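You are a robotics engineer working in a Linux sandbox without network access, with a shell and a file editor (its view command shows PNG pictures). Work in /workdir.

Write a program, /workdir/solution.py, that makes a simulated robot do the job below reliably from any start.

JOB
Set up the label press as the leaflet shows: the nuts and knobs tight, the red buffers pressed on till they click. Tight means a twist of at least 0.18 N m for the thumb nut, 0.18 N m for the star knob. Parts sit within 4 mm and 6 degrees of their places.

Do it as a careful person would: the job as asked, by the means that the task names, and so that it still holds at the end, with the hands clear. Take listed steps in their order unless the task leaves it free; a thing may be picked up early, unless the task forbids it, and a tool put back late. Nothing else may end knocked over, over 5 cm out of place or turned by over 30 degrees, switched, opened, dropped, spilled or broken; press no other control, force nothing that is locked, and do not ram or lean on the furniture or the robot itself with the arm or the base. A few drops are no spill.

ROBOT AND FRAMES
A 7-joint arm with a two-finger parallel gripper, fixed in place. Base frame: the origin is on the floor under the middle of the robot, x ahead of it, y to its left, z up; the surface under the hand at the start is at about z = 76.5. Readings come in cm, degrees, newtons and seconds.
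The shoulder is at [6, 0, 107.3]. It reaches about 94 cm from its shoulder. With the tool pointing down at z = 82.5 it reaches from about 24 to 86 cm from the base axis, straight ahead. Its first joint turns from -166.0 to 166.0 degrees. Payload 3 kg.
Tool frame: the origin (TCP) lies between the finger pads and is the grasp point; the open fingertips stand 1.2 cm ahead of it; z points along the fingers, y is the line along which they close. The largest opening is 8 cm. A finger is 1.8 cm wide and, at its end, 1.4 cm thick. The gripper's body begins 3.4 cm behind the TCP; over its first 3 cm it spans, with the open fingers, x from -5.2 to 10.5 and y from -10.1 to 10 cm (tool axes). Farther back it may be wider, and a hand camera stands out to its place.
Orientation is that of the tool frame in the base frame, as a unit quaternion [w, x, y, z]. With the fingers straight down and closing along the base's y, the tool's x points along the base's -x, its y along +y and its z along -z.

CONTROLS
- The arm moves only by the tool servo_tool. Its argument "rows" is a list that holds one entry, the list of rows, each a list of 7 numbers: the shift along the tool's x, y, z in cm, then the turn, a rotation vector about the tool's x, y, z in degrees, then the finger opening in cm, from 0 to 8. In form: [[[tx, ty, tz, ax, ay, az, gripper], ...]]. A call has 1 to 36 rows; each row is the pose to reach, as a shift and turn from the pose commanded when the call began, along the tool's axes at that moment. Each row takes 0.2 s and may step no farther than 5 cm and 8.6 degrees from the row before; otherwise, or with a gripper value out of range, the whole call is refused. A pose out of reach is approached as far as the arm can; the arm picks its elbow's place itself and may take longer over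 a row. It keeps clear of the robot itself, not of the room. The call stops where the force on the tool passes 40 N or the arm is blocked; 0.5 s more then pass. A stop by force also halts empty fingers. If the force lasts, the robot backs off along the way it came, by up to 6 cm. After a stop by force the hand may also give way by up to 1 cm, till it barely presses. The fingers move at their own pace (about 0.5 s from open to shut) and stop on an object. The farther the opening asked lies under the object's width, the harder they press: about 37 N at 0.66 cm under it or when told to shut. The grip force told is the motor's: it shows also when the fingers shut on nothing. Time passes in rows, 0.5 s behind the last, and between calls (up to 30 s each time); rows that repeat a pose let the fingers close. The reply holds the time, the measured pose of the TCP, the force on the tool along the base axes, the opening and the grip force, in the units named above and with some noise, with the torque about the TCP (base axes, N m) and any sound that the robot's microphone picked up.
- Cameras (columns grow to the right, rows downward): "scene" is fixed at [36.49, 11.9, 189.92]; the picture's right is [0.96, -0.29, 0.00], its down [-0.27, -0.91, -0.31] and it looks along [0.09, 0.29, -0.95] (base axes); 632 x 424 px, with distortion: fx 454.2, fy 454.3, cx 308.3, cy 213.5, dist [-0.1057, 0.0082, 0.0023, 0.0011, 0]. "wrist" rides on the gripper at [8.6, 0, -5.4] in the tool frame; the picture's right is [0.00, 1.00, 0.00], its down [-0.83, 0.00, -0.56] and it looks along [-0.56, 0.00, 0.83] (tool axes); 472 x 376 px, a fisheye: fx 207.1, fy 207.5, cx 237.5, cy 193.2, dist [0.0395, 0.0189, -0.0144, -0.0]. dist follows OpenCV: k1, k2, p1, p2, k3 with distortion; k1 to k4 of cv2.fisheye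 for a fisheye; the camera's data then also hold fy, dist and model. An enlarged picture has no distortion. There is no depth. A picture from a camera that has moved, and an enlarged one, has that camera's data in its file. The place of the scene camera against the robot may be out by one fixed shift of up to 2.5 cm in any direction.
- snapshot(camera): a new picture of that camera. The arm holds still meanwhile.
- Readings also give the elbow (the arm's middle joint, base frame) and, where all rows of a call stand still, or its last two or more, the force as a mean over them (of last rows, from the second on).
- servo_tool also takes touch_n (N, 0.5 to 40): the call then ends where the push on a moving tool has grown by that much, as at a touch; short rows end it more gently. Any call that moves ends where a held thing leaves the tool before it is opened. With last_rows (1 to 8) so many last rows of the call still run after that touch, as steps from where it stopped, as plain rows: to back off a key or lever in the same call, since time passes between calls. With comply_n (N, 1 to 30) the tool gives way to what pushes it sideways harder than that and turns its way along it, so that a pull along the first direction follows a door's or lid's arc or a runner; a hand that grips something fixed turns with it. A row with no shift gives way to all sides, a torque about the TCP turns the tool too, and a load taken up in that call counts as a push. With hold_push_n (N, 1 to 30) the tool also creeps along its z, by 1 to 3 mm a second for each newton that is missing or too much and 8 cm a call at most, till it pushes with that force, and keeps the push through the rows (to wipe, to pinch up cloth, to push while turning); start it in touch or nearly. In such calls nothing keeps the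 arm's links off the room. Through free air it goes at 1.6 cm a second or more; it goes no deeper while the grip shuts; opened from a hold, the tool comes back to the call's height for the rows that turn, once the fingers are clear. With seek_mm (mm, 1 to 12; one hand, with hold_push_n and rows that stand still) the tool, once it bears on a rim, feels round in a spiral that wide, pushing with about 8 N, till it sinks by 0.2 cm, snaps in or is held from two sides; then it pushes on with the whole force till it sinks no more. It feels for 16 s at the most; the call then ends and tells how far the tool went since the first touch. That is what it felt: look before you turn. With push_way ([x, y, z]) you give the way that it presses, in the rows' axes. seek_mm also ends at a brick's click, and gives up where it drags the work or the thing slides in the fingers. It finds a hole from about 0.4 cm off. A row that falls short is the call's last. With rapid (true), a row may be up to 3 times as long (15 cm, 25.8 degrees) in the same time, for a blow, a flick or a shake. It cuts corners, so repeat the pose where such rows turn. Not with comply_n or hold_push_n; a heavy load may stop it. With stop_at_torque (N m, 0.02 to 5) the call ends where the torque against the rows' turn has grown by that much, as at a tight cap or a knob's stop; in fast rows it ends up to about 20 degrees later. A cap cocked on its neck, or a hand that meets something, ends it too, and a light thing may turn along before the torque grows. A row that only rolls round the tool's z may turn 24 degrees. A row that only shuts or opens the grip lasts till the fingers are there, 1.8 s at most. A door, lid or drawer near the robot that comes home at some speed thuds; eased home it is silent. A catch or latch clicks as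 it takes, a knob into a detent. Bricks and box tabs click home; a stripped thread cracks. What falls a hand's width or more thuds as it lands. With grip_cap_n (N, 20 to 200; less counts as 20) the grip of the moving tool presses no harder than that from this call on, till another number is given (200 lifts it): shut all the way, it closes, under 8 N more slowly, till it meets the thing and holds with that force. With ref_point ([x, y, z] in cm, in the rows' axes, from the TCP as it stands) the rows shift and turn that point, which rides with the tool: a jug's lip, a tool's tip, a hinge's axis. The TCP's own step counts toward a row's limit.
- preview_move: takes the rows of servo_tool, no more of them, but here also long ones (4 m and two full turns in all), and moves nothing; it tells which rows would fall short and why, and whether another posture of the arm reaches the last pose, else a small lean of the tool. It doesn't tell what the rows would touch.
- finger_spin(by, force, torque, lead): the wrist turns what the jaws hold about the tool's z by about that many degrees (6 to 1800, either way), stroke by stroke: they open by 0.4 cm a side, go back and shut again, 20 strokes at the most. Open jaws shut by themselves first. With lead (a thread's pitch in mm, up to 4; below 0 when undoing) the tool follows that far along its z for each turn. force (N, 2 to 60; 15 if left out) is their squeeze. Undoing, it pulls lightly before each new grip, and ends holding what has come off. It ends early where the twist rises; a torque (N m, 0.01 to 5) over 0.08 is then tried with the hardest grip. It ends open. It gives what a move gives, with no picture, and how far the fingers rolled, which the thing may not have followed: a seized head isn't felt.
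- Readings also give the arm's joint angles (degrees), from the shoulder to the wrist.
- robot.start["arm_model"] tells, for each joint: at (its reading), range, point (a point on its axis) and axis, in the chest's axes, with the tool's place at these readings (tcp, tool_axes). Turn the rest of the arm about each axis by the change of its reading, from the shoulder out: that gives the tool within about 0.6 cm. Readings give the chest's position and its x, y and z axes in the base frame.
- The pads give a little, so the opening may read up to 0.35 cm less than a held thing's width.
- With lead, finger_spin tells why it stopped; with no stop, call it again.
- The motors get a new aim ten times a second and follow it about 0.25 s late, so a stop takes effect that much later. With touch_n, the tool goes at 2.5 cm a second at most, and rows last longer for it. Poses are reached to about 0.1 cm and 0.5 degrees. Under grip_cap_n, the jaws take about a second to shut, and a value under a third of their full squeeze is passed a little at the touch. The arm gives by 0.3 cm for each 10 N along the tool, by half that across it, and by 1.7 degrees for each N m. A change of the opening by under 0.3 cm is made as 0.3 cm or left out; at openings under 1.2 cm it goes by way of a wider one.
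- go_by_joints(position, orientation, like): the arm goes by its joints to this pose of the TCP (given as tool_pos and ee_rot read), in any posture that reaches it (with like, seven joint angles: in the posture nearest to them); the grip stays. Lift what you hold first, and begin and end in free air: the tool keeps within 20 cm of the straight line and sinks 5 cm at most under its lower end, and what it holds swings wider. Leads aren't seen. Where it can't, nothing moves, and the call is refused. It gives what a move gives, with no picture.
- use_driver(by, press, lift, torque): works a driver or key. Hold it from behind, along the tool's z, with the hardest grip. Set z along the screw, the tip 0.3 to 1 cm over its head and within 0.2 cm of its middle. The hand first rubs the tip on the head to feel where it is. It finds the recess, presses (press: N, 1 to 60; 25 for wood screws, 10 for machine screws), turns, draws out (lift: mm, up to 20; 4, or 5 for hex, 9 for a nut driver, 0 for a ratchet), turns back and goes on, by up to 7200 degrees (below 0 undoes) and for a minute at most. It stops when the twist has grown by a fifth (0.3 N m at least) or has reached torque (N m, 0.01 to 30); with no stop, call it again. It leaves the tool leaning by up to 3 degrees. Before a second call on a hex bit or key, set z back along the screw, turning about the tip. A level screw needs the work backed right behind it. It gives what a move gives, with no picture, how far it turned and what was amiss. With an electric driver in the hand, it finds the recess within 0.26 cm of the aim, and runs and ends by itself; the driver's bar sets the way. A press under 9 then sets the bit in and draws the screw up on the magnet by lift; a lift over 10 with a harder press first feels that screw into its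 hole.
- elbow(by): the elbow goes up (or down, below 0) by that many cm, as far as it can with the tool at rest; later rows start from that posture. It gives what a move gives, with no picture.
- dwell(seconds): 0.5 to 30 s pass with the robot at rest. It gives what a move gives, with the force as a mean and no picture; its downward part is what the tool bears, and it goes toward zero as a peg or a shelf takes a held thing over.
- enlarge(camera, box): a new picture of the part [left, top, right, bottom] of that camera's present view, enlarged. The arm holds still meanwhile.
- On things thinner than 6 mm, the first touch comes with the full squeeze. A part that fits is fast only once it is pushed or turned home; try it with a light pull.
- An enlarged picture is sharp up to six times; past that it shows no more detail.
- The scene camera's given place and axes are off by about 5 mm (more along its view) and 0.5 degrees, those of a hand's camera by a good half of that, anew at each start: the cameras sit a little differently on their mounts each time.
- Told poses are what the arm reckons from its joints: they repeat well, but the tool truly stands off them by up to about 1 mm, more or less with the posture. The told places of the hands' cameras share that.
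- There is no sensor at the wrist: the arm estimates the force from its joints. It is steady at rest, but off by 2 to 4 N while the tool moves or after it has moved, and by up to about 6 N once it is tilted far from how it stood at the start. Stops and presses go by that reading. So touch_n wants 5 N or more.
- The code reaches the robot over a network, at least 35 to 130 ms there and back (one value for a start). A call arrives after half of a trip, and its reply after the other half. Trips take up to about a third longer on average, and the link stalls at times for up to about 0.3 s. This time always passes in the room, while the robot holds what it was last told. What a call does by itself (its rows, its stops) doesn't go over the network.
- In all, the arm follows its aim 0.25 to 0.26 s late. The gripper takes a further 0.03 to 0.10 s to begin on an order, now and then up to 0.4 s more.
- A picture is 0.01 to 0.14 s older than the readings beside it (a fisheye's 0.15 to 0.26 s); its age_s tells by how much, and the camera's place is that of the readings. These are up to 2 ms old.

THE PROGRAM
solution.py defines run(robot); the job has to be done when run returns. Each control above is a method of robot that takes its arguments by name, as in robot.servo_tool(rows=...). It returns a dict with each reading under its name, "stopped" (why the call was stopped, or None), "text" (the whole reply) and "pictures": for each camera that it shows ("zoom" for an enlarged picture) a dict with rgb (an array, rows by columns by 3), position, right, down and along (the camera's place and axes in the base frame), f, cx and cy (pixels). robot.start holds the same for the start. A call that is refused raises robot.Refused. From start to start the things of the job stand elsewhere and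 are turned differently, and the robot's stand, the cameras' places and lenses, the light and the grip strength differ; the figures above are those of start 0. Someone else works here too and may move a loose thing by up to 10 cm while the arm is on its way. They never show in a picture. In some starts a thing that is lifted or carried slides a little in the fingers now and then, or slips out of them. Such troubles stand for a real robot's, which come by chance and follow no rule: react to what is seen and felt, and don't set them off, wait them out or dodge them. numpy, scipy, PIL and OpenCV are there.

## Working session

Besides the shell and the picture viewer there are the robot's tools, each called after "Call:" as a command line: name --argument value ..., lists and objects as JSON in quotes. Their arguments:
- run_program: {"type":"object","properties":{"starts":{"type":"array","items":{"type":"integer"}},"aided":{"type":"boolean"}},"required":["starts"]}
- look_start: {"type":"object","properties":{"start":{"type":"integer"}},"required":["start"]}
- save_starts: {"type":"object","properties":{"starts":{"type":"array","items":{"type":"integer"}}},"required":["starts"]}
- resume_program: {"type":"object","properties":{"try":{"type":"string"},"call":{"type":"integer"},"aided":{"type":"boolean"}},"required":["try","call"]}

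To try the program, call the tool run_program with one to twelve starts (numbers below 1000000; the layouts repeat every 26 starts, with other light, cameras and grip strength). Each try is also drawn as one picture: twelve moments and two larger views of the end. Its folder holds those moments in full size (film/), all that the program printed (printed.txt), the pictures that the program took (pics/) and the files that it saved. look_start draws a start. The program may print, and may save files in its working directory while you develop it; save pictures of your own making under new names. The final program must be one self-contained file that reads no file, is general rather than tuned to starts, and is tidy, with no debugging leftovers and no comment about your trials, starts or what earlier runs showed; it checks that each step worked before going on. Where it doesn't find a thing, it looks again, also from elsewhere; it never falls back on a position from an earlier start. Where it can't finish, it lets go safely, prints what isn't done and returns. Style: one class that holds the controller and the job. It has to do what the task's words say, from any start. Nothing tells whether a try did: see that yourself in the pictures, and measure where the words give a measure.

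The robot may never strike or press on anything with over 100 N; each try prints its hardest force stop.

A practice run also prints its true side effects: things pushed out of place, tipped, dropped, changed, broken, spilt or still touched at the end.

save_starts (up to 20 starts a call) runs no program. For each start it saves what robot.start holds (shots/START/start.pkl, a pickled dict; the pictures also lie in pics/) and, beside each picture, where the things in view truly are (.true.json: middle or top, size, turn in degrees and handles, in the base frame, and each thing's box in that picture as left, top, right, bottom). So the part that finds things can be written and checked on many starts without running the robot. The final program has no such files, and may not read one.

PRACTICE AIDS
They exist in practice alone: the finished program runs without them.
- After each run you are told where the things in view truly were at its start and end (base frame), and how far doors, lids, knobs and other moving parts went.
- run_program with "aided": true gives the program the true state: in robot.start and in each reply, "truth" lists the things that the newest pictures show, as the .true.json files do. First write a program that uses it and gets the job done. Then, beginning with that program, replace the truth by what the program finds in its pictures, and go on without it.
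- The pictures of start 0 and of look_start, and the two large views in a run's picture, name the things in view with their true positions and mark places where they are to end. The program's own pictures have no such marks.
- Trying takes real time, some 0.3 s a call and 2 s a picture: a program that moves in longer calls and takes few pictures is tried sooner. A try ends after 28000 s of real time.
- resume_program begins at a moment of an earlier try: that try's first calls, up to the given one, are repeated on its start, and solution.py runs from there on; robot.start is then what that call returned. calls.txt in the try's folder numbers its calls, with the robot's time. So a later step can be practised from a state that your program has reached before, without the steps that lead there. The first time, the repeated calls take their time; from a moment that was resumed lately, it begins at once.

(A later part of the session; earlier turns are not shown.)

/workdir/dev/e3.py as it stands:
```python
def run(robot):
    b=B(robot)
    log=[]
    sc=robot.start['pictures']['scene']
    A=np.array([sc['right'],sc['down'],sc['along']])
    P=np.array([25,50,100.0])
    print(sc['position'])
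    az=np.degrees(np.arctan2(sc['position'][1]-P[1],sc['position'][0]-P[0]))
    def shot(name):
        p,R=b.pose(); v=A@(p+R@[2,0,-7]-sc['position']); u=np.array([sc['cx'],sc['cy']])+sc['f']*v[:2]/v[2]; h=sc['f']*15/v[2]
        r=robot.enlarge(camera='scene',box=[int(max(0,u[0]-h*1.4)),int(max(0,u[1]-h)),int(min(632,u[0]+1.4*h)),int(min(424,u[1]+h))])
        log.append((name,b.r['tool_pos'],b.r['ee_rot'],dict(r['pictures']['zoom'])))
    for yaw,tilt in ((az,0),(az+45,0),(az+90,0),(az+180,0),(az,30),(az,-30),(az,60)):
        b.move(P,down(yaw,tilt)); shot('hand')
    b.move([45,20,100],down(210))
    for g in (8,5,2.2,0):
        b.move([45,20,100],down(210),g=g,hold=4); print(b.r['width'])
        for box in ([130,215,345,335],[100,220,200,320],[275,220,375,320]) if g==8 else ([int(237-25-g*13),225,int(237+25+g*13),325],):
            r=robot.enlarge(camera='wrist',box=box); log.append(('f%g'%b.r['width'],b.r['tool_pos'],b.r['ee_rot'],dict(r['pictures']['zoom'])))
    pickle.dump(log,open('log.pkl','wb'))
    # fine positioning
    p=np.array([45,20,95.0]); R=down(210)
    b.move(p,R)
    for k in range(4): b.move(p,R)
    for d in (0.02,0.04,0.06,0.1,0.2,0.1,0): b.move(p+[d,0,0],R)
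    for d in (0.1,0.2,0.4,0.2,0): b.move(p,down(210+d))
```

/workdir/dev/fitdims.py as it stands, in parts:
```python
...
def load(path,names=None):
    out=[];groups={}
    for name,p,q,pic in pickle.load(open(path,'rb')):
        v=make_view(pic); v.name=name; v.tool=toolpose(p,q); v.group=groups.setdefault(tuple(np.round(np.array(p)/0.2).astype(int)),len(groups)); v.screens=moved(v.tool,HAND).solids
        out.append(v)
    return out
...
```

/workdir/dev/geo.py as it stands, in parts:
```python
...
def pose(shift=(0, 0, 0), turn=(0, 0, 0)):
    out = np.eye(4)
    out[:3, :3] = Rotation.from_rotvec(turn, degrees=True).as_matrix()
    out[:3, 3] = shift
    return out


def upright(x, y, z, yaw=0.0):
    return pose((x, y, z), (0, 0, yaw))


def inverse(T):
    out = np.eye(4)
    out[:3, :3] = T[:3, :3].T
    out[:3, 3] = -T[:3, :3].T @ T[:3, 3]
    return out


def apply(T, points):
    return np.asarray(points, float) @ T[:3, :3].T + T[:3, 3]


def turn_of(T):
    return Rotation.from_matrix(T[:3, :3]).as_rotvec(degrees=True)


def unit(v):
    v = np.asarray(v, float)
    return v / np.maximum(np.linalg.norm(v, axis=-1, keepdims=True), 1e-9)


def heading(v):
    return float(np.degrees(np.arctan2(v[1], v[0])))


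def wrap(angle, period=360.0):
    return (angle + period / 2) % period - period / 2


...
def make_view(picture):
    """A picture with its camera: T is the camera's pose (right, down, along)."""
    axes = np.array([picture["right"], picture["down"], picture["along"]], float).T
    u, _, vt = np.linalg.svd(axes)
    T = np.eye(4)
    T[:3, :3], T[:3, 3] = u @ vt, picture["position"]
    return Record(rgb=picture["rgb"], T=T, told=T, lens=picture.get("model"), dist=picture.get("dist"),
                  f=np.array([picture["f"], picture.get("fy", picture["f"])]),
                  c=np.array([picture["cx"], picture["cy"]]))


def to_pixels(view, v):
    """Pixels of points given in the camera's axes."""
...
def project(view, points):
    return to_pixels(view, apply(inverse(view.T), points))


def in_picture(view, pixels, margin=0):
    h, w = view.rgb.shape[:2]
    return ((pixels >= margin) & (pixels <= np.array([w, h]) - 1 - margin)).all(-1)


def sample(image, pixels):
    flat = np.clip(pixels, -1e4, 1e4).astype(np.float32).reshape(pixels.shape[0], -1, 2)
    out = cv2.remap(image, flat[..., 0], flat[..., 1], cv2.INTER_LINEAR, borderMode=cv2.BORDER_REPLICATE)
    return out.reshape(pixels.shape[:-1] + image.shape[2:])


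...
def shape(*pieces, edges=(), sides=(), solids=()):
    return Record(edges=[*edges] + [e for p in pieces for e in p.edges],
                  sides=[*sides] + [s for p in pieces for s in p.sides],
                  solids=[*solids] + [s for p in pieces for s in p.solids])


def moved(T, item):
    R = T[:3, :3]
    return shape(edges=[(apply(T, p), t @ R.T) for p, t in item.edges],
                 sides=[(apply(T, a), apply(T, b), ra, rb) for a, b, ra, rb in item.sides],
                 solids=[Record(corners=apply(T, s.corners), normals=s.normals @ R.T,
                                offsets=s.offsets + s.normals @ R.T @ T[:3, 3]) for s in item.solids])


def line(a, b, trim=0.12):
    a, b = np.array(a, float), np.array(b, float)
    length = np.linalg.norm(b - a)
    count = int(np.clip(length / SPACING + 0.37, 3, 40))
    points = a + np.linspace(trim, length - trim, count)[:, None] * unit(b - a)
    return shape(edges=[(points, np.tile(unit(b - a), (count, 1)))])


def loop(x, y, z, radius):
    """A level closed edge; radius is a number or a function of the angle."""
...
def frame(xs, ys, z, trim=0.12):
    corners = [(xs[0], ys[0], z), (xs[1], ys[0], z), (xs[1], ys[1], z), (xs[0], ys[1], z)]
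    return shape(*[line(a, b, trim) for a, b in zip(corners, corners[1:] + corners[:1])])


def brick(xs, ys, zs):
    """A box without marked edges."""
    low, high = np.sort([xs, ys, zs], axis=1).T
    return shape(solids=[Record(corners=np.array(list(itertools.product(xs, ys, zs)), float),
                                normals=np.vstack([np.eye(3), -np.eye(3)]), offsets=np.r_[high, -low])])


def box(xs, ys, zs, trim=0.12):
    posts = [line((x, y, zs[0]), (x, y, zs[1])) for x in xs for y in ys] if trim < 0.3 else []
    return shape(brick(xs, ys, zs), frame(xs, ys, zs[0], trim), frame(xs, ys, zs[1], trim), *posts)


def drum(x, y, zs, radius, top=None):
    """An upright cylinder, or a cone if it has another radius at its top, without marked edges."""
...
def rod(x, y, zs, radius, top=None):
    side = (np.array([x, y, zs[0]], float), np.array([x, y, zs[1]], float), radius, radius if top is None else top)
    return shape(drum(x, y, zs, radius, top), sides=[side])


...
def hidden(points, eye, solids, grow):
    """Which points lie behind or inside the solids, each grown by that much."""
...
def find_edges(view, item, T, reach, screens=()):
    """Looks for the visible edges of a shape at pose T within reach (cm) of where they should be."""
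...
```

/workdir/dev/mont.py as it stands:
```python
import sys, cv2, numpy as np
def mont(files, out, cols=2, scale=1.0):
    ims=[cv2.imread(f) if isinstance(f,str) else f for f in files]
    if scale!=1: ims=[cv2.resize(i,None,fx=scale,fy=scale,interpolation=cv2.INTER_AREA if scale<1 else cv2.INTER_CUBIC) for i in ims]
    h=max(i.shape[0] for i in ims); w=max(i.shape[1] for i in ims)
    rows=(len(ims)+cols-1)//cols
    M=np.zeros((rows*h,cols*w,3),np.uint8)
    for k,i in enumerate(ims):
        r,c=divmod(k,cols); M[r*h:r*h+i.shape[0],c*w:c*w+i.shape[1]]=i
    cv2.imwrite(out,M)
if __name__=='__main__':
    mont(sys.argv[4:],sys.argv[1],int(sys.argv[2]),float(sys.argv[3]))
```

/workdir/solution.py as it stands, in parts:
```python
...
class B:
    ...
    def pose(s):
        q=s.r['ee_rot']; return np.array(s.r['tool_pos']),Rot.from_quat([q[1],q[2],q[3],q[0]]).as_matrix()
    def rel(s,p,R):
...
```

View /workdir/dev/m1.png

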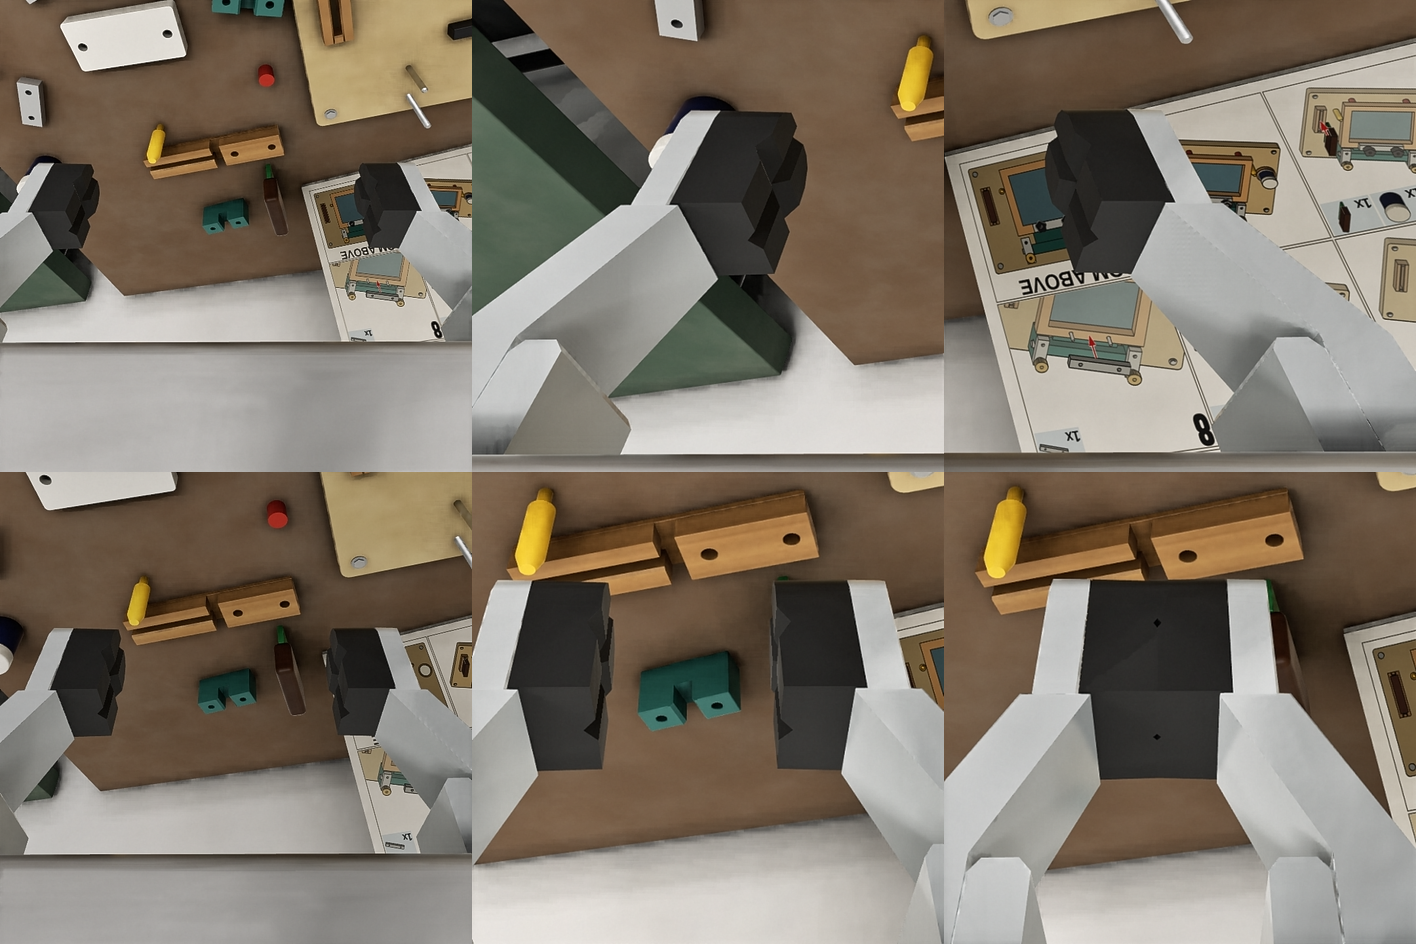

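```bash
cd /workdir; export OMP_NUM_THREADS=1 OPENBLAS_NUM_THREADS=1; cat dev/fit_board.py; python3 -c "
import pickle,sys,numpy as np
T,d,m=pickle.load(open('dev/board0.pkl','rb')); print(T.round(3),m.round(3)); print({k:round(float(v),3) for k,v in d.items()})
import json,glob
for s in range(16):
    th={}
    for c in ('scene','wrist'):
        for t in json.load(open(f'shots/{s}/pics/000_{c}.true.json'))['things']: th[(t['name'],tuple(t['centre']))]=t
    far=[]
    for (n,c),t in th.items():
        r=np.hypot(c[0]-6,c[1]); az=np.degrees(np.arctan2(c[1],c[0]-6))
        if r>79 and 'screen'!=n.split()[-1]: far.append('%s %.0f/%d'%(n.split()[-1],r,(t['yaw']-az+90)%180-90))
    print(s,len(th),', '.join(far))
"
```

```text
import sys; sys.path.insert(0,'dev')
from fitdims import *
from mont import mont
def board(W=18.3,D=13.3,bx=16.7,by=11.7,br=0.7,bh=0.08,sx=8.4,sy=11.3,sh=5.6,sr=0.3,py=7.5,ph=3.7,pr=0.3,barx=5,bar0=3.4,bar1=4.6,barh=1.2,
          qx=4.3,qy=-2.8,qh=1.0,qr=0.27,hx=10.7,hy=-5.95,hr=0.45,fx=7,fy=-10.3,fh=0.9,fr=0.2,rx=-15,ry=-2.8,rh=1,ro=2.6,ri=2.1,lx=15,ly=-2.8,lh=1.5,lw=1.3,ll=4.8,li=0.5,str_=0.22,ptr=0.17):
    p=[frame((-W,W),(-D,D),0,1.2)]
    for s in (1,-1):
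        p+=[loop(s*bx,t*by,bh,br) for t in (1,-1)]
        p+=[rod(s*sx,sy,(0,sh),sr),loop(s*sx,sy,sh,str_),rod(s*sx,py,(0,ph-0.15),pr),loop(s*sx,py,ph,ptr),loop(s*qx,qy,qh,qr),loop(s*hx,hy,0,hr),loop(s*fx,fy,fh,fr)]
    p+=[box((-barx,barx),(bar0,bar1),(0,barh)),loop(rx,ry,rh,ro),loop(rx,ry,rh,ri),box((lx-lw,lx-li),(ly-ll,ly+ll),(0,lh)),box((lx+li,lx+lw),(ly-ll,ly+ll),(0,lh))]
    return shape(*p)
if __name__=='__main__':
    import inspect
    dims={k:v.default for k,v in inspect.signature(board).parameters.items()}
    views=load('runs/006_start0/log.pkl')[:67]
    import view0, glob
    for g,ks in enumerate(((3,4,5,6,7),(11,12,13,14,15),(18,19,20,21,22),(26,27,28,29,30))):
        for k in ks:
            v=make_view(view0.loadpic(f'runs/004_start0/pics/{k:03d}_zoom')); v.group=100+g; v.name='x'
            Tc=np.eye(4); Tc[:3,:3]=np.array([[0,1,0],[-0.8269,0,-0.5623],[-0.5623,0,0.8269]]).T; Tc[:3,3]=[8.6,0,-5.4]
            v.screens=moved(v.told@inverse(Tc),HAND).solids; views.append(v)
    T=upright(38.5,43.5,76.5,-44.7)@pose((-1.6,0.75,0))
    T,dims,m=fitall(views,board,dims,[],T,np.zeros(6),True,[0.6,0.5,0.4,0.3,0.2])
    T,dims,m=fitall(views,board,dims,list(dims),T,m,True,[0.4,0.3,0.3,0.2,0.2,0.1,0.1,0.05,0.05,0.03,0.03])
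    pickle.dump((T,dims,m),open('dev/board0.pkl','wb'))
    it=board(**dims)
    mont([draw(views[i],it,T,views[i].screens) for i in (17,26,36,5,65,57,68,69,70)],'dev/m1.png',3)
[[ 0.707  0.707 -0.    38.082]
 [-0.707  0.707 -0.    45.335]
 [ 0.     0.     1.    75.846]
 [ 0.     0.     0.     1.   ]] [-0.005 -0.046  0.409  0.1   -0.185  0.337]
{'W': 18.457, 'D': 13.462, 'bx': 16.786, 'by': 11.788, 'br': 0.685, 'bh': 0.125, 'sx': 8.498, 'sy': 11.44, 'sh': 5.294, 'sr': 0.293, 'py': 7.618, 'ph': 3.499, 'pr': 0.298, 'barx': 4.971, 'bar0': 3.456, 'bar1': 4.611, 'barh': 1.12, 'qx': 4.302, 'qy': -2.982, 'qh': 0.983, 'qr': 0.4, 'hx': 10.838, 'hy': -6.001, 'hr': 0.44, 'fx': 6.996, 'fy': -10.481, 'fh': 0.909, 'fr': 0.175, 'rx': -15.197, 'ry': -2.984, 'rh': 0.91, 'ro': 2.593, 'ri': 2.12, 'lx': 15.195, 'ly': -2.981, 'lh': 1.597, 'lw': 1.302, 'll': 4.8, 'li': 0.386, 'str_': 0.108, 'ptr': 0.153}
0 16 strap 88/65, pot 80/-16
1 16 block 81/24
2 16 block 84/22, pot 82/1
3 16 strap 81/50, buffer 82/-15
4 16 block 82/-84
5 16 peg 79/8, block 87/3, strap 84/56, pot 88/-20
6 16 strap 80/-48, block 89/-70, nut 83/-40
7 16 peg 79/66
8 16 block 79/-14, pot 89/-81, buffer 82/-21
9 16 
10 16 
11 16 pot 85/-82
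12 16 pot 89/-47
13 16 squeegee 81/-1
14 16 block 81/-19, peg 82/12
15 16 squeegee 87/-69
```

```bash
cd /workdir; mkdir -p src; cp dev/geo.py src/a_geo.py; cat >> src/a_geo.py <<'EOF'


def fit(views, item, T, spread, reaches, axes=np.eye(3), screens=(), mount_spread=None):
    """Fits the pose of a shape to its edges in pictures, and with mount_spread the camera's mount too.

    spread says how far the pose may be off: shifts along the axes, then turns about them.
    The result's support is the share of the visible edges that were found in their place.
    """
    sigma = np.maximum(np.r_[spread, np.zeros(6) if mount_spread is None else mount_spread], 1e-5)
    start, cameras, x = T, [view.T for view in views], np.zeros(12)
    for reach in reaches:
        normal, pull, found, total = np.diag(sigma ** -2.0), -x / sigma ** 2, 0.0, 0
        for view in views:
            edges = find_edges(view, item, T, reach, [*screens, *view.hand])
            world = apply(T, edges.points)
            local = apply(inverse(view.T), world)
            misses = [((to_pixels(view, local + step) - edges.pixels) * edges.across).sum(1) / edges.scale
                      for step in np.vstack([np.zeros(3), 1e-3 * np.eye(3)])]
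            miss, slope = misses[0], (np.array(misses[1:]) - misses[0]).T / 1e-3
            outward = slope @ view.T[:3, :3].T
            rates = np.hstack([outward @ axes, np.radians(np.cross(world - T[:3, 3], outward)) @ axes,
                               -slope, -np.radians(np.cross(local, slope))])
            weight = edges.strength / (1 + (miss / np.maximum(reach / 2, 0.8 / edges.scale)) ** 2) ** 2
            weight *= 10 / max(len(miss), 40) / (0.015 ** 2 + (0.25 / edges.scale) ** 2)
            normal += (rates.T * weight) @ rates
            pull -= (rates.T * weight) @ miss
            found += edges.strength @ (np.abs(miss) < 0.04 + 0.7 / edges.scale)
            total += len(miss)
        x += np.linalg.solve(normal, pull)
        T = pose(start[:3, 3] + axes @ x[:3], axes @ x[3:6]) @ turned_only(start)
        if mount_spread is not None:
            for view, camera in zip(views, cameras):
                view.T = camera @ pose(x[6:9], x[9:])
    return Record(T=T, support=found / max(total, 1), found=found, change=x[:6], mount=pose(x[6:9], x[9:]))
EOF
python3 - <<'EOF'
import re
s=open('/workdir/src/a_geo.py').read()
s=s.replace('''def apply(T, points):''','''def turned_only(T):
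    out = T.copy()
    out[:3, 3] = 0
    return out


def apply(T, points):''')
s=s.replace('''T=T, told=T, lens''','''T=T, hand=[], lens''')
open('/workdir/src/a_geo.py','w').write(s)
EOF
cat > src/b_models.py <<'EOF'


# ---------------------------------------------------------------- the press and its parts
# The board's frame lies in the middle of its top, with x along it and y toward the hinge.
# A part's frame lies in the middle of its underside.

BOARD_THICKNESS = 2.0
SIDES = (1, -1)


def span(half, middle=0.0):
    return middle - half, middle + half


def pin(x, y, zs, radius, tip, chamfer):
    return shape(rod(x, y, (zs[0], zs[1] - chamfer), radius), loop(x, y, zs[1], tip))


def holes(places, z, radius):
    return shape(*[loop(x, y, z, radius) for x, y in places])


def disc(zs, radius):
    return shape(rod(0, 0, zs, radius), loop(0, 0, zs[0], radius), loop(0, 0, zs[1], radius))


def board_shape():
    pieces = [brick(span(18.46), span(13.46), (-BOARD_THICKNESS, 0)), frame(span(18.46), span(13.46), 0, 1.2),
              box(span(4.97), (3.43, 4.59), (0, 1.15)),
              drum(-15.2, -3, (0, 0.91), 2.59), loop(-15.2, -3, 0.91, 2.59), loop(-15.2, -3, 0.91, 2.12)]
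    for s in SIDES:
        pieces += [holes([(16.79 * s, 11.77), (16.79 * s, -11.81)], 0.12, 0.685), loop(10.84 * s, -6.02, 0, 0.44),
                   pin(8.5 * s, 11.4, (0, 4.65), 0.3, 0.25, 0.05), pin(8.5 * s, 7.6, (0, 3.8), 0.3, 0.17, 0.12),
                   pin(4.3 * s, -3, (0, 1.1), 0.4, 0.277, 0.12), pin(7 * s, -10.5, (0, 0.9), 0.3, 0.175, 0.12),
                   box(span(0.445, 15.2 + 0.855 * s), span(4.8, -3), (0, 1.6))]
    return shape(*pieces)


def block_shape():
    pieces = [brick(span(1.1), span(3.1), (0, 1.58)), frame(span(1.1), span(3.1), 0),
              holes([(0, 1.9), (0, -1.9)], 3.0, 0.33)]
    for s in SIDES:
        pieces += [brick(span(1.1), (0.65 * s, 3.1 * s), (0, 2.96)), line((-1.1, 3.1 * s, 2.96), (1.1, 3.1 * s, 2.96)),
                   line((1.1 * s, -0.65, 1.58), (1.1 * s, 0.65, 1.58))]
        for x in span(1.1):
            pieces += [line((x, 0.8 * s, 2.96), (x, 3.1 * s, 2.96)), line((x, 3.1 * s, 0), (x, 3.1 * s, 2.96)),
                       line((x, 0.65 * s, 1.58), (x, 0.65 * s, 2.8))]
    return shape(*pieces)


def arm_shape():
    lying = pose((0, 2.8, 0.9), (0, 90, 0))
    pieces = [box(span(7.27), (1.55, 3.85), (0, 1.8)), brick(span(6), (-3.82, 1.55), (0, 0.56))]
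    pieces += [line((-6, -3.82, z), (6, -3.82, z)) for z in (0, 0.56)]
    for s in SIDES:
        pieces += [moved(lying, shape(rod(0, 0, sorted((7.27 * s, 10 * s)), 0.5), loop(0, 0, 10 * s, 0.5))),
                   pin(3.5 * s, -2.2, (0.56, 3.8), 0.3, 0.25, 0.05)]
        pieces += [line((6 * s, -3.82, z), (6 * s, 1.55, z)) for z in (0, 0.56)]
    return shape(*pieces)


def screen_shape():
    bars = [brick(span(10), ys, (0, 1.55)) for ys in ((-8.6, -6.62), (6.38, 8.6))]
    bars += [brick((8 * s, 10 * s), span(8.6), (0, 1.55)) for s in SIDES]
    return shape(*bars, brick(span(8), (-6.62, 6.38), (0, 0.08)), frame(span(10), span(8.6), 0),
                 frame(span(10), span(8.6), 1.55), frame(span(8), (-6.62, 6.38), 1.55),
                 frame(span(7.02), (-5.69, 5.47), 0.08), holes([(3.5, 7.5), (-3.5, 7.5)], 1.58, 0.335))


def knob_shape():
    def lobes(angle):
        return 1.37 + 0.133 * np.cos(5 * angle)
    return shape(drum(0, 0, (0.55, 1.75), 1.3), loop(0, 0, 1.75, lobes), loop(0, 0, 0.55, lobes),
                 loop(0, 0, 1.75, 0.33), rod(0, 0, (0, 0.55), 0.9), loop(0, 0, 0, 0.9))


def slab(half_x, half_y, height, places, radius, trim=0.12):
    return shape(box(span(half_x), span(half_y), (0, height), trim), holes(places, height, radius),
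                 holes(places, 0, radius))


BOARD = board_shape()
SHAPES = {
    "block": block_shape(),
    "arm": arm_shape(),
    "strap": slab(1.1, 3.1, 0.98, [(0, 1.9), (0, -1.9)], 0.33),
    "nut": shape(disc((0.5, 1.5), 1.25), disc((0, 0.5), 0.88), loop(0, 0, 1.5, 0.33)),
    "peg": shape(disc((0, 1.35), 0.4), rod(0, 0, (1.35, 4.55), 0.75), rod(0, 0, (4.55, 5.4), 0.75, 0.4),
                 loop(0, 0, 1.35, 0.75), loop(0, 0, 5.4, 0.4)),
    "buffer": disc((0, 1.8), 0.8),
    "platen": slab(5.5, 2.8, 1.56, [(4.3, 0), (-4.3, 0)], 0.44, 0.6),
    "screen": screen_shape(),
    "clamp": slab(5.5, 1.0, 0.98, [(3.5, 0), (-3.5, 0)], 0.33),
    "knob": knob_shape(),
    "pot": shape(rod(0, 0, (0, 3.2), 1.98), loop(0, 0, 0, 1.98), disc((3.2, 4.18), 2.1)),
    "squeegee": shape(box(span(3.98), span(0.88), (2.3, 5.4), 0.6), box(span(3.98), span(0.28), (0, 2.3))),
}


# ---------------------------------------------------------------- the hand and the arm

LENS = np.array([[0, -0.8271, -0.562, 8.65], [1, 0, 0, 0.03], [0, -0.562, 0.8271, -5.37], [0, 0, 0, 1]])
SHOULDER = np.array([6.0, 0.0, 107.3])
WRIST_REACH = 71.6
ROLL_RANGE = (-110.0, 200.0)
CLEAR_SIGHT = 14.0


def hand_pose(point, yaw, tilt=0.0):
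    """The tool at a point, its camera side toward yaw and raised by tilt, the fingers closing level."""
    return upright(*point, yaw) @ pose(turn=(0, -tilt, 0)) @ pose(turn=(180, 0, 0))


def hand_yaw(T):
    return heading(T[:3, 1]) + 90.0


def finger_boxes(opening):
    """The fingers from their tips back, as spans along the tool's x, y and z."""
    steps = [(-0.15, 1.45, -1.0, 1.2), (0.8, 2.0, -1.7, -0.2), (1.2, 2.6, -2.5, -1.0), (1.6, 3.2, -3.4, -1.8)]
    return [(span(0.95), sorted((s * (opening / 2 + a), s * (opening / 2 + b))), (top, tip))
            for s in SIDES for a, b, top, tip in steps]


BODY_BOXES = [(span(2.7), span(10.2), (-5.5, -3.4)), (span(3.3), span(10.2), (-10.5, -5.5)),
              ((-5.2, -2.4), span(2.2), (-8.0, -3.4)), ((6.7, 10.6), span(1.7), (-8.5, -3.4)),
              ((3.0, 8.0), span(1.2), (-11.0, -6.0)), (span(5.0), span(5.0), (-27.0, -10.5))]


def skin(boxes, grow, spacing):
    """Points all over the faces of some boxes."""
    out = []
    for spans in boxes:
        ticks = [np.linspace(a - grow, b + grow, int((b - a + 2 * grow) / spacing) + 2) for a, b in spans]
        grid = np.stack(np.meshgrid(*ticks, indexing="ij"), -1)
        inner = np.zeros(grid.shape[:3], bool)
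        inner[1:-1, 1:-1, 1:-1] = True
        out.append(grid[~inner])
    return np.vstack(out)


BODY_SKIN = np.vstack([skin(BODY_BOXES[:-1], 0.3, 0.7), skin(BODY_BOXES[-1:], 0.5, 1.5)])
HOUSING_SKIN = 6.5 * unit(skin([(span(1), span(1), span(1))], 0, 0.25))


def wrist_of(T):
    """The middle of the wrist for a tool pose, and the hand's roll against the arm (0: camera toward the base)."""
    along = T[:3, 2]
    back = T[:3, 3] - 20.7 * along
    outward = unit((back - SHOULDER) - ((back - SHOULDER) @ along) * along)
    roll = heading((-outward @ T[:3, 0], np.cross(outward, T[:3, 0]) @ along))
    return back - 8.8 * outward, wrap(roll - 45.0) + 45.0


def in_reach(T):
    wrist, roll = wrist_of(T)
    return 26 < np.linalg.norm(wrist - SHOULDER) < WRIST_REACH and ROLL_RANGE[0] <= roll <= ROLL_RANGE[1]


def between(start, goal, count):
    """Poses from after start to goal, turning the way round that the wrist's last joint allows."""
    swing = wrap(heading(goal[:3, 3] - SHOULDER) - heading(start[:3, 3] - SHOULDER))
    turn = hand_yaw(goal) - hand_yaw(start)
    rough = swing + wrist_of(goal)[1] - wrist_of(start)[1]
    turn = rough + wrap(turn - rough)
    rest = turn_of(inverse(pose(turn=(0, 0, turn)) @ start) @ goal)
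    shift = goal[:3, 3] - start[:3, 3]
    count = count(np.linalg.norm(shift), abs(turn) + np.linalg.norm(rest))
    return [pose(start[:3, 3] + share * shift, (0, 0, share * turn)) @ turned_only(start) @ pose(turn=share * rest)
            for share in np.arange(1, count + 1) / count]
EOF
python3 - <<'EOF'
import sys
exec(open('/workdir/src/a_geo.py').read()+open('/workdir/src/b_models.py').read())
for yaw in (180,90,0,270,237.9):
    print(yaw, wrist_of(hand_pose((50,0,90),yaw))[1], hand_yaw(hand_pose((50,0,90),yaw,30)))
print(wrist_of(hand_pose((33.46,43.84,110.91),180)), len(BODY_SKIN), len(HOUSING_SKIN))
EOF
```

```text
180 0.0 180.0
90 -90.0 89.99999999999999
0 180.0 -1.4210854715202004e-14
270 90.0 270.0
237.9 57.900000000000006 237.9
(array([ 28.78867184,  36.38220588, 131.61      ]), -57.938262615247965) 3788 488
```

```bash
cd /workdir; cat > dev/collect.py <<'EOF'


CELL = 0.25
MAP_CORNER = np.array([-60.0, -130.0])
MAP_SIZE = (800, 1040)


def top_view(view, image, middle, half, z, cell):
    ticks = np.arange(-half, half, cell)
    points = np.stack([*np.meshgrid(middle[0] + ticks, middle[1] + ticks), np.full((len(ticks),) * 2, z)], -1)
    pixels = project(view, points)
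    return sample(image, pixels), in_picture(view, pixels), points


class Dev:
    def __init__(self, robot):
        self.robot = robot
        self.mount = np.eye(4)
        self.opening = 8.0
        self.read(robot.start)
        self.lens = LENS.copy()
        self.lens[:3, 3] = apply(inverse(self.tool), robot.start["pictures"]["wrist"]["position"])
        self.top = 76.5
        self.log = []

    def read(self, reply):
        self.reply = reply
        self.tool = np.eye(4)
        self.tool[:3, :3] = Rotation.from_quat(np.roll(reply["ee_rot"], -1)).as_matrix()
        self.tool[:3, 3] = reply["tool_pos"]
        return reply

    def follow(self, poses, **options):
        while poses:
            part, poses = poses[:36], poses[36:]
            rows = [[*map(float, step[:3, 3]), *map(float, turn_of(step)), self.opening]
                    for step in (inverse(self.tool) @ p for p in part)]
            if self.read(self.robot.servo_tool(rows=[rows], **options))["stopped"]:
                print(self.reply["stopped"])
                return False
        return True

    def move(self, goal):
        poses = between(self.tool, goal, lambda d, a: int(max(d / 4.3, a / 7.5)) + 1)
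        return self.follow(poses + poses[-1:])

    def view_of(self, picture):
        view = make_view(picture)
        self.tool = view.T @ inverse(self.lens)
        view.told = view.T
        view.T = view.T @ self.mount
        view.hand = moved(self.tool, shape(*[brick(*b) for b in finger_boxes(self.reply["width"]) + BODY_BOXES[:2]])).solids
        return view

    def snapshot(self):
        return self.view_of(self.robot.snapshot(camera="wrist")["pictures"]["wrist"])

    def zoom(self, points):
        wide = make_view(self.robot.start["pictures"]["wrist"])
        wide.T = self.tool @ self.lens @ self.mount
        pixels = project(wide, points)
        low, high = pixels.min(0), pixels.max(0)
        half = np.clip((high - low).max() / 2, 36, 125)
        middle = np.clip((low + high) / 2, half, np.array([472, 376]) - half)
        return self.view_of(self.robot.enlarge(camera="wrist", box=[int(v) for v in (*(middle - half), *(middle + half))])["pictures"]["zoom"])

    def eye_pose(self, point, distance, yaw, tilt, sight=CLEAR_SIGHT):
        T = hand_pose((0, 0, 0), yaw, tilt)
        ray = T[:3, :3] @ (-np.sin(np.radians(sight)), 0, np.cos(np.radians(sight)))
        T[:3, 3] = point - distance * ray - T[:3, :3] @ self.lens[:3, 3]
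        return T

    def look_from(self, point, distance, yaw=None):
        yaw = hand_yaw(self.tool) if yaw is None else yaw
        options = sorted((abs(t) / 90 + abs(tilt - 14) / 10, t, tilt) for t in range(-180, 180, 15) for tilt in (0, 14, 28, 40))
        for _, t, tilt in options:
            T = self.eye_pose(np.array(point), distance, yaw + t, tilt)
            if in_reach(T):
                return self.move(T)
        print("no view", point)

    def guess_board(self, view):
        rgb = cv2.GaussianBlur(view.rgb.astype(np.float32), (0, 0), 1.0) + 1
        rgb /= (lambda white: white / white[1])(np.median(rgb[345:372, 150:320].reshape(-1, 3), 0))
        a, b = np.log(rgb[..., 0] / rgb[..., 1]), np.log(rgb[..., 2] / rgb[..., 1])
        beige = (((a - 0.09) / 0.07) ** 2 + ((b + 0.29) / 0.12) ** 2 < 1) & (rgb[..., 1] > 115)
        score, seen, points = top_view(view, beige.astype(np.float32) * 2 - 1, view.T[:2, 3], 70, self.top, 0.5)
        seen &= ~hidden(points.reshape(-1, 3), view.T[:3, 3], view.hand, 0).reshape(seen.shape)
        score = (score * seen).astype(np.float32)
        best = (-1e9,)
        for yaw in range(0, 180, 3):
            local = apply(upright(0, 0, 0, -yaw), np.stack([*np.meshgrid(*[np.arange(-28, 28.1, 0.5)] * 2), np.zeros((113, 113))], -1))
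            gap = np.maximum(np.abs(local[..., 0]) - 18.5, np.abs(local[..., 1]) - 13.5)
            template = np.select([gap < 0, gap < 2], [1.0, -1.0]).astype(np.float32)
            _, merit, _, (i, j) = cv2.minMaxLoc(cv2.matchTemplate(score, template, cv2.TM_CCORR))
            best = max(best, (merit / np.abs(template).sum(), yaw, i + 56, j + 56))
        return upright(*points[best[3], best[2]], best[1]), best[0]

    def calibrate(self):
        T, merit = self.guess_board(self.view_of(self.robot.start["pictures"]["wrist"]))
        print("guess", T[:3, 3], heading(T[:3, 0]), merit)
        self.look_from(T[:3, 3], 38)
        view = self.snapshot()
        T, merit = self.guess_board(view)
        print("guess", T[:3, 3], heading(T[:3, 0]), merit)
        corners = BOARD.solids[0].corners
        views = [self.zoom(apply(T, corners))]
        fits = [fit(views, BOARD, T @ upright(0, 0, 0, flip), (1, 1, 1, 0, 0, 3), (1.2, 0.8, 0.5, 0.3, 0.15)) for flip in (0, 180)]
        print([round(f.support, 2) for f in fits])
        T = max(fits, key=lambda f: f.support).T
        self.log.append(("snap", view)); self.log.append(("cal", views[0]))
        az = heading(T[:3, 3] - SHOULDER)
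        for roll, tilt, distance, half in ((-90, 0, 27, 14), (0, -10, 22, 11), (0, 25, 30, 16), (90, 25, 22, 11), (180, 28, 28, 14), (180, 0, 20, 11)):
            self.move(self.eye_pose(T[:3, 3], distance, az + 180 + roll, tilt, 20))
            views.append(self.zoom(apply(T, [(x, y, 0) for x in span(half * 0.75) for y in span(half * 0.75)])))
            self.log.append(("cal", views[-1]))
        f = fit(views, BOARD, T, (1, 1, 1, 0, 0, 3), (0.8, 0.6, 0.4, 0.25, 0.15, 0.1, 0.06), mount_spread=(0.5,) * 6)
        self.board, self.mount = f.T, f.mount
        print("board", f.T[:3, 3].round(3), round(heading(f.T[:3, 0]), 2), "support", round(f.support, 2), "mount", f.mount[:3, 3].round(3), turn_of(f.mount).round(2))

    def run(self):
        import pickle
        self.calibrate()
        up = self.tool.copy(); up[2, 3] = 106; self.move(up)
        for u, v in ((-34, 8), (0, 4), (22, 2), (45, 8)):
            p = apply(self.board, (u, v, -2))
            self.look_from(p, 38)
            self.log.append(("snap", self.snapshot()))
            self.log.append(("survey", self.zoom(p + np.array([(x, y, 0) for x in span(20) for y in span(20)]) @ self.tool[:3, :3].T)))
        for u, v in ((45, -5), (32, -5), (35, 12), (0, -15), (-30, -3)):
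            p = apply(self.board, (u, v, -2))
            self.look_from(p, 23)
            self.log.append(("snap", self.snapshot()))
            self.log.append(("close", self.zoom(p + np.array([(x, y, 0) for x in span(12) for y in span(12)]) @ self.tool[:3, :3].T)))
        pickle.dump((self.board, self.mount, self.log), open("log.pkl", "wb"))


def run(robot):
    Dev(robot).run()
EOF
cat src/a_geo.py src/b_models.py dev/collect.py > solution.py; python3 -c "import solution"
```

```text
(no output)
```

Call:
run_program --starts '[0,1]'

```text
start 0: the program ran to its end; ended at 46 s after 43 calls; force stops 0; side effects: none; picture: runs/009_start0/film.png
truly, at the start (base frame, cm): bearing block middle [61.4, 51.8, 76.0], turned 68.0 degrees; bearing strap middle [69.8, 1.9, 75.0], turned -103.0 degrees; guide peg middle [64.8, 32.5, 77.2], turned -33.0 degrees; bearing block middle [66.7, 23.2, 76.0], turned -10.0 degrees; bearing strap middle [86.8, 35.6, 75.0], turned 89.0 degrees; guide peg middle [47.4, 61.1, 77.2], turned -95.0 degrees; hinge arm middle [6.4, 70.4, 76.4], turned -52.0 degrees; label platen middle [57.2, 26.9, 75.3], turned 56.0 degrees; label screen middle [23.5, 83.1, 75.3], turned -115.0 degrees; screen clamp middle [7.3, 55.9, 75.0], turned -66.0 degrees; label squeegee middle [70.1, 15.9, 77.2], turned -149.0 degrees; sealed ink pot middle [72.2, 44.7, 76.6], turned 18.0 degrees; thumb nut middle [22.1, 38.2, 75.2], turned 50.0 degrees; rubber buffer middle [31.0, 29.9, 75.4], turned 84.0 degrees; thumb nut middle [77.6, 7.0, 75.2], turned -170.0 degrees; rubber buffer middle [45.1, 21.1, 75.4], turned 155.0 degrees
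truly, at the end (base frame, cm): bearing block middle [61.4, 51.8, 76.0], turned 68.0 degrees; bearing strap middle [69.8, 1.9, 75.0], turned -103.0 degrees; guide peg middle [64.8, 32.5, 77.2], turned -33.0 degrees; bearing block middle [66.7, 23.2, 76.0], turned -10.0 degrees; bearing strap middle [86.8, 35.6, 75.0], turned 89.0 degrees; guide peg middle [47.4, 61.1, 77.2], turned -95.0 degrees; hinge arm middle [6.4, 70.4, 76.4], turned -52.0 degrees; label platen middle [57.2, 26.9, 75.3], turned 56.0 degrees; label screen middle [23.5, 83.1, 75.3], turned -115.0 degrees; screen clamp middle [7.3, 55.9, 75.0], turned -66.0 degrees; label squeegee middle [70.1, 15.9, 77.2], turned -149.0 degrees; sealed ink pot middle [72.2, 44.7, 76.6], turned 18.0 degrees; thumb nut middle [22.1, 38.2, 75.2], turned 50.0 degrees; rubber buffer middle [31.0, 29.9, 75.4], turned 84.0 degrees; thumb nut middle [77.6, 7.0, 75.2], turned -170.0 degrees; rubber buffer middle [45.1, 21.1, 75.4], turned 155.0 degrees
guess [37.78 45.43 76.5 ] 135.0 0.7645042
guess [37.85 45.49 76.5 ] 135.0 0.7813874
[np.float32(0.24), np.float32(0.8)]
board [38.11  45.347 76.402] -45.3 support 0.84 mount [ 0.03   0.255 -0.085] [ 0.   -0.34  0.58]

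start 1: the program ran to its end; ended at 46 s after 43 calls; force stops 0; side effects: none; picture: runs/009_start1/film.png
truly, at the start (base frame, cm): bearing block middle [78.0, 37.8, 76.0], turned 52.0 degrees; bearing strap middle [55.4, 6.9, 75.0], turned 58.0 degrees; guide peg middle [44.1, 17.9, 77.2], turned -166.0 degrees; bearing block middle [47.7, 23.2, 76.0], turned -155.0 degrees; bearing strap middle [71.3, 9.0, 75.0], turned -73.0 degrees; guide peg middle [67.8, 23.1, 77.2], turned 166.0 degrees; hinge arm middle [6.2, 62.4, 76.4], turned -45.0 degrees; label platen middle [57.6, 15.2, 75.3], turned -50.0 degrees; label screen middle [17.9, 82.2, 75.3], turned 156.0 degrees; screen clamp middle [3.6, 53.1, 75.0], turned -45.0 degrees; label squeegee middle [70.0, 40.8, 77.2], turned -136.0 degrees; sealed ink pot middle [81.7, 13.2, 76.6], turned 162.0 degrees; thumb nut middle [31.5, 21.2, 75.2], turned 147.0 degrees; rubber buffer middle [68.4, 3.6, 75.4], turned -146.0 degrees; thumb nut middle [64.3, 0.4, 75.2], turned -111.0 degrees; rubber buffer middle [54.6, 29.7, 75.4], turned 86.0 degrees
truly, at the end (base frame, cm): bearing block middle [78.0, 37.8, 76.0], turned 52.0 degrees; bearing strap middle [55.4, 6.9, 75.0], turned 58.0 degrees; guide peg middle [44.1, 17.9, 77.2], turned -166.0 degrees; bearing block middle [47.7, 23.2, 76.0], turned -155.0 degrees; hinge arm middle [6.2, 62.4, 76.4], turned -45.0 degrees; label platen middle [57.6, 15.2, 75.3], turned -50.0 degrees; label screen middle [17.9, 82.2, 75.3], turned 156.0 degrees; screen clamp middle [3.6, 53.1, 75.0], turned -45.0 degrees; label squeegee middle [70.0, 40.8, 77.2], turned -136.0 degrees; thumb nut middle [31.5, 21.2, 75.2], turned 147.0 degrees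; rubber buffer middle [68.4, 3.6, 75.4], turned -146.0 degrees; thumb nut middle [64.3, 0.4, 75.2], turned -111.0 degrees; star knob middle [38.1, 16.1, 75.4], turned 22.0 degrees; star knob middle [46.1, 11.1, 75.4], turned -67.0 degrees
guess [34.48 33.72 76.5 ] 45.00000000000001 0.42102155
guess [34.97 41.21 76.5 ] 135.0 0.75504696
[np.float32(0.25), np.float32(0.79)]
board [34.937 41.4   75.62 ] -45.65 support 0.5 mount [ 0.381 -0.172  0.215] [ 0.18 -0.63  0.57]
```

```bash
cd /workdir; export OMP_NUM_THREADS=1 OPENBLAS_NUM_THREADS=1; cat > dev/util.py <<'EOF'
import sys,pickle,json,glob,time
sys.path.insert(0,'/workdir/dev')
from mont import mont
import cv2, numpy as np
def drawfit(view,items,scale=1,colour=(255,0,255),screens=()):
    import solution as S
    im=np.ascontiguousarray(view.rgb[:,:,::-1])
    if scale!=1: im=cv2.resize(im,None,fx=scale,fy=scale,interpolation=cv2.INTER_CUBIC)
    for item,T in items:
        e=S.find_edges(view,item,T,0.01,[*view.hand,*screens])
        if len(e.index):
            for p in S.project(view,S.apply(T,e.points)):
                cv2.circle(im,(int(round(((p[0]+.5)*scale-.5)*16)),int(round(((p[1]+.5)*scale-.5)*16))),10,colour,-1,cv2.LINE_AA,4)
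    return im
EOF
python3 - <<'EOF'
import sys; sys.path.insert(0,'dev')
from util import *
from solution import *
B,m,log=pickle.load(open('runs/009_start1/log.pkl','rb'))
cal=[v for n,v in log if n=='cal']
mont([drawfit(v,[(BOARD,B)]) for v in cal[:6]],'dev/m1.png',3)
mont([v.rgb[:,:,::-1] for n,v in log if n in('survey','close')],'dev/m2.png',3)
for n,v in log: print(n,v.rgb.shape,v.f,v.c)
EOF
```

```text
snap (376, 472, 3) [207.1 207.5] [237.5 193.2]
cal (472, 472, 3) [275.9 275.9] [151.2 410.9]
cal (472, 472, 3) [431.1 431.1] [201.1 409. ]
cal (472, 472, 3) [423.7 423.7] [202.5 417. ]
cal (472, 472, 3) [448.4 448.4] [237.3 370.3]
cal (472, 472, 3) [478.5 478.5] [235.8 380.2]
cal (472, 472, 3) [482. 482.] [232.7 371.1]
cal (472, 472, 3) [398.8 398.8] [197.7 407.8]
snap (376, 472, 3) [207.1 207.5] [237.5 193.2]
survey (472, 472, 3) [263.6 263.6] [242.6 399.5]
snap (376, 472, 3) [207.1 207.5] [237.5 193.2]
survey (472, 472, 3) [265. 265.] [243.9 401. ]
snap (376, 472, 3) [207.1 207.5] [237.5 193.2]
survey (472, 472, 3) [262.1 262.1] [241.2 398.5]
snap (376, 472, 3) [207.1 207.5] [237.5 193.2]
survey (472, 472, 3) [265.2 265.2] [241.2 400.6]
snap (376, 472, 3) [207.1 207.5] [237.5 193.2]
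close (472, 472, 3) [265. 265.] [246.6 402.3]
snap (376, 472, 3) [207.1 207.5] [237.5 193.2]
close (472, 472, 3) [265. 265.] [243.9 401.8]
snap (376, 472, 3) [207.1 207.5] [237.5 193.2]
close (472, 472, 3) [263.5 263.5] [245.1 400.6]
snap (376, 472, 3) [207.1 207.5] [237.5 193.2]
close (472, 472, 3) [265. 265.] [246.6 402.3]
snap (376, 472, 3) [207.1 207.5] [237.5 193.2]
close (472, 472, 3) [263.5 263.5] [245.1 400.6]
```

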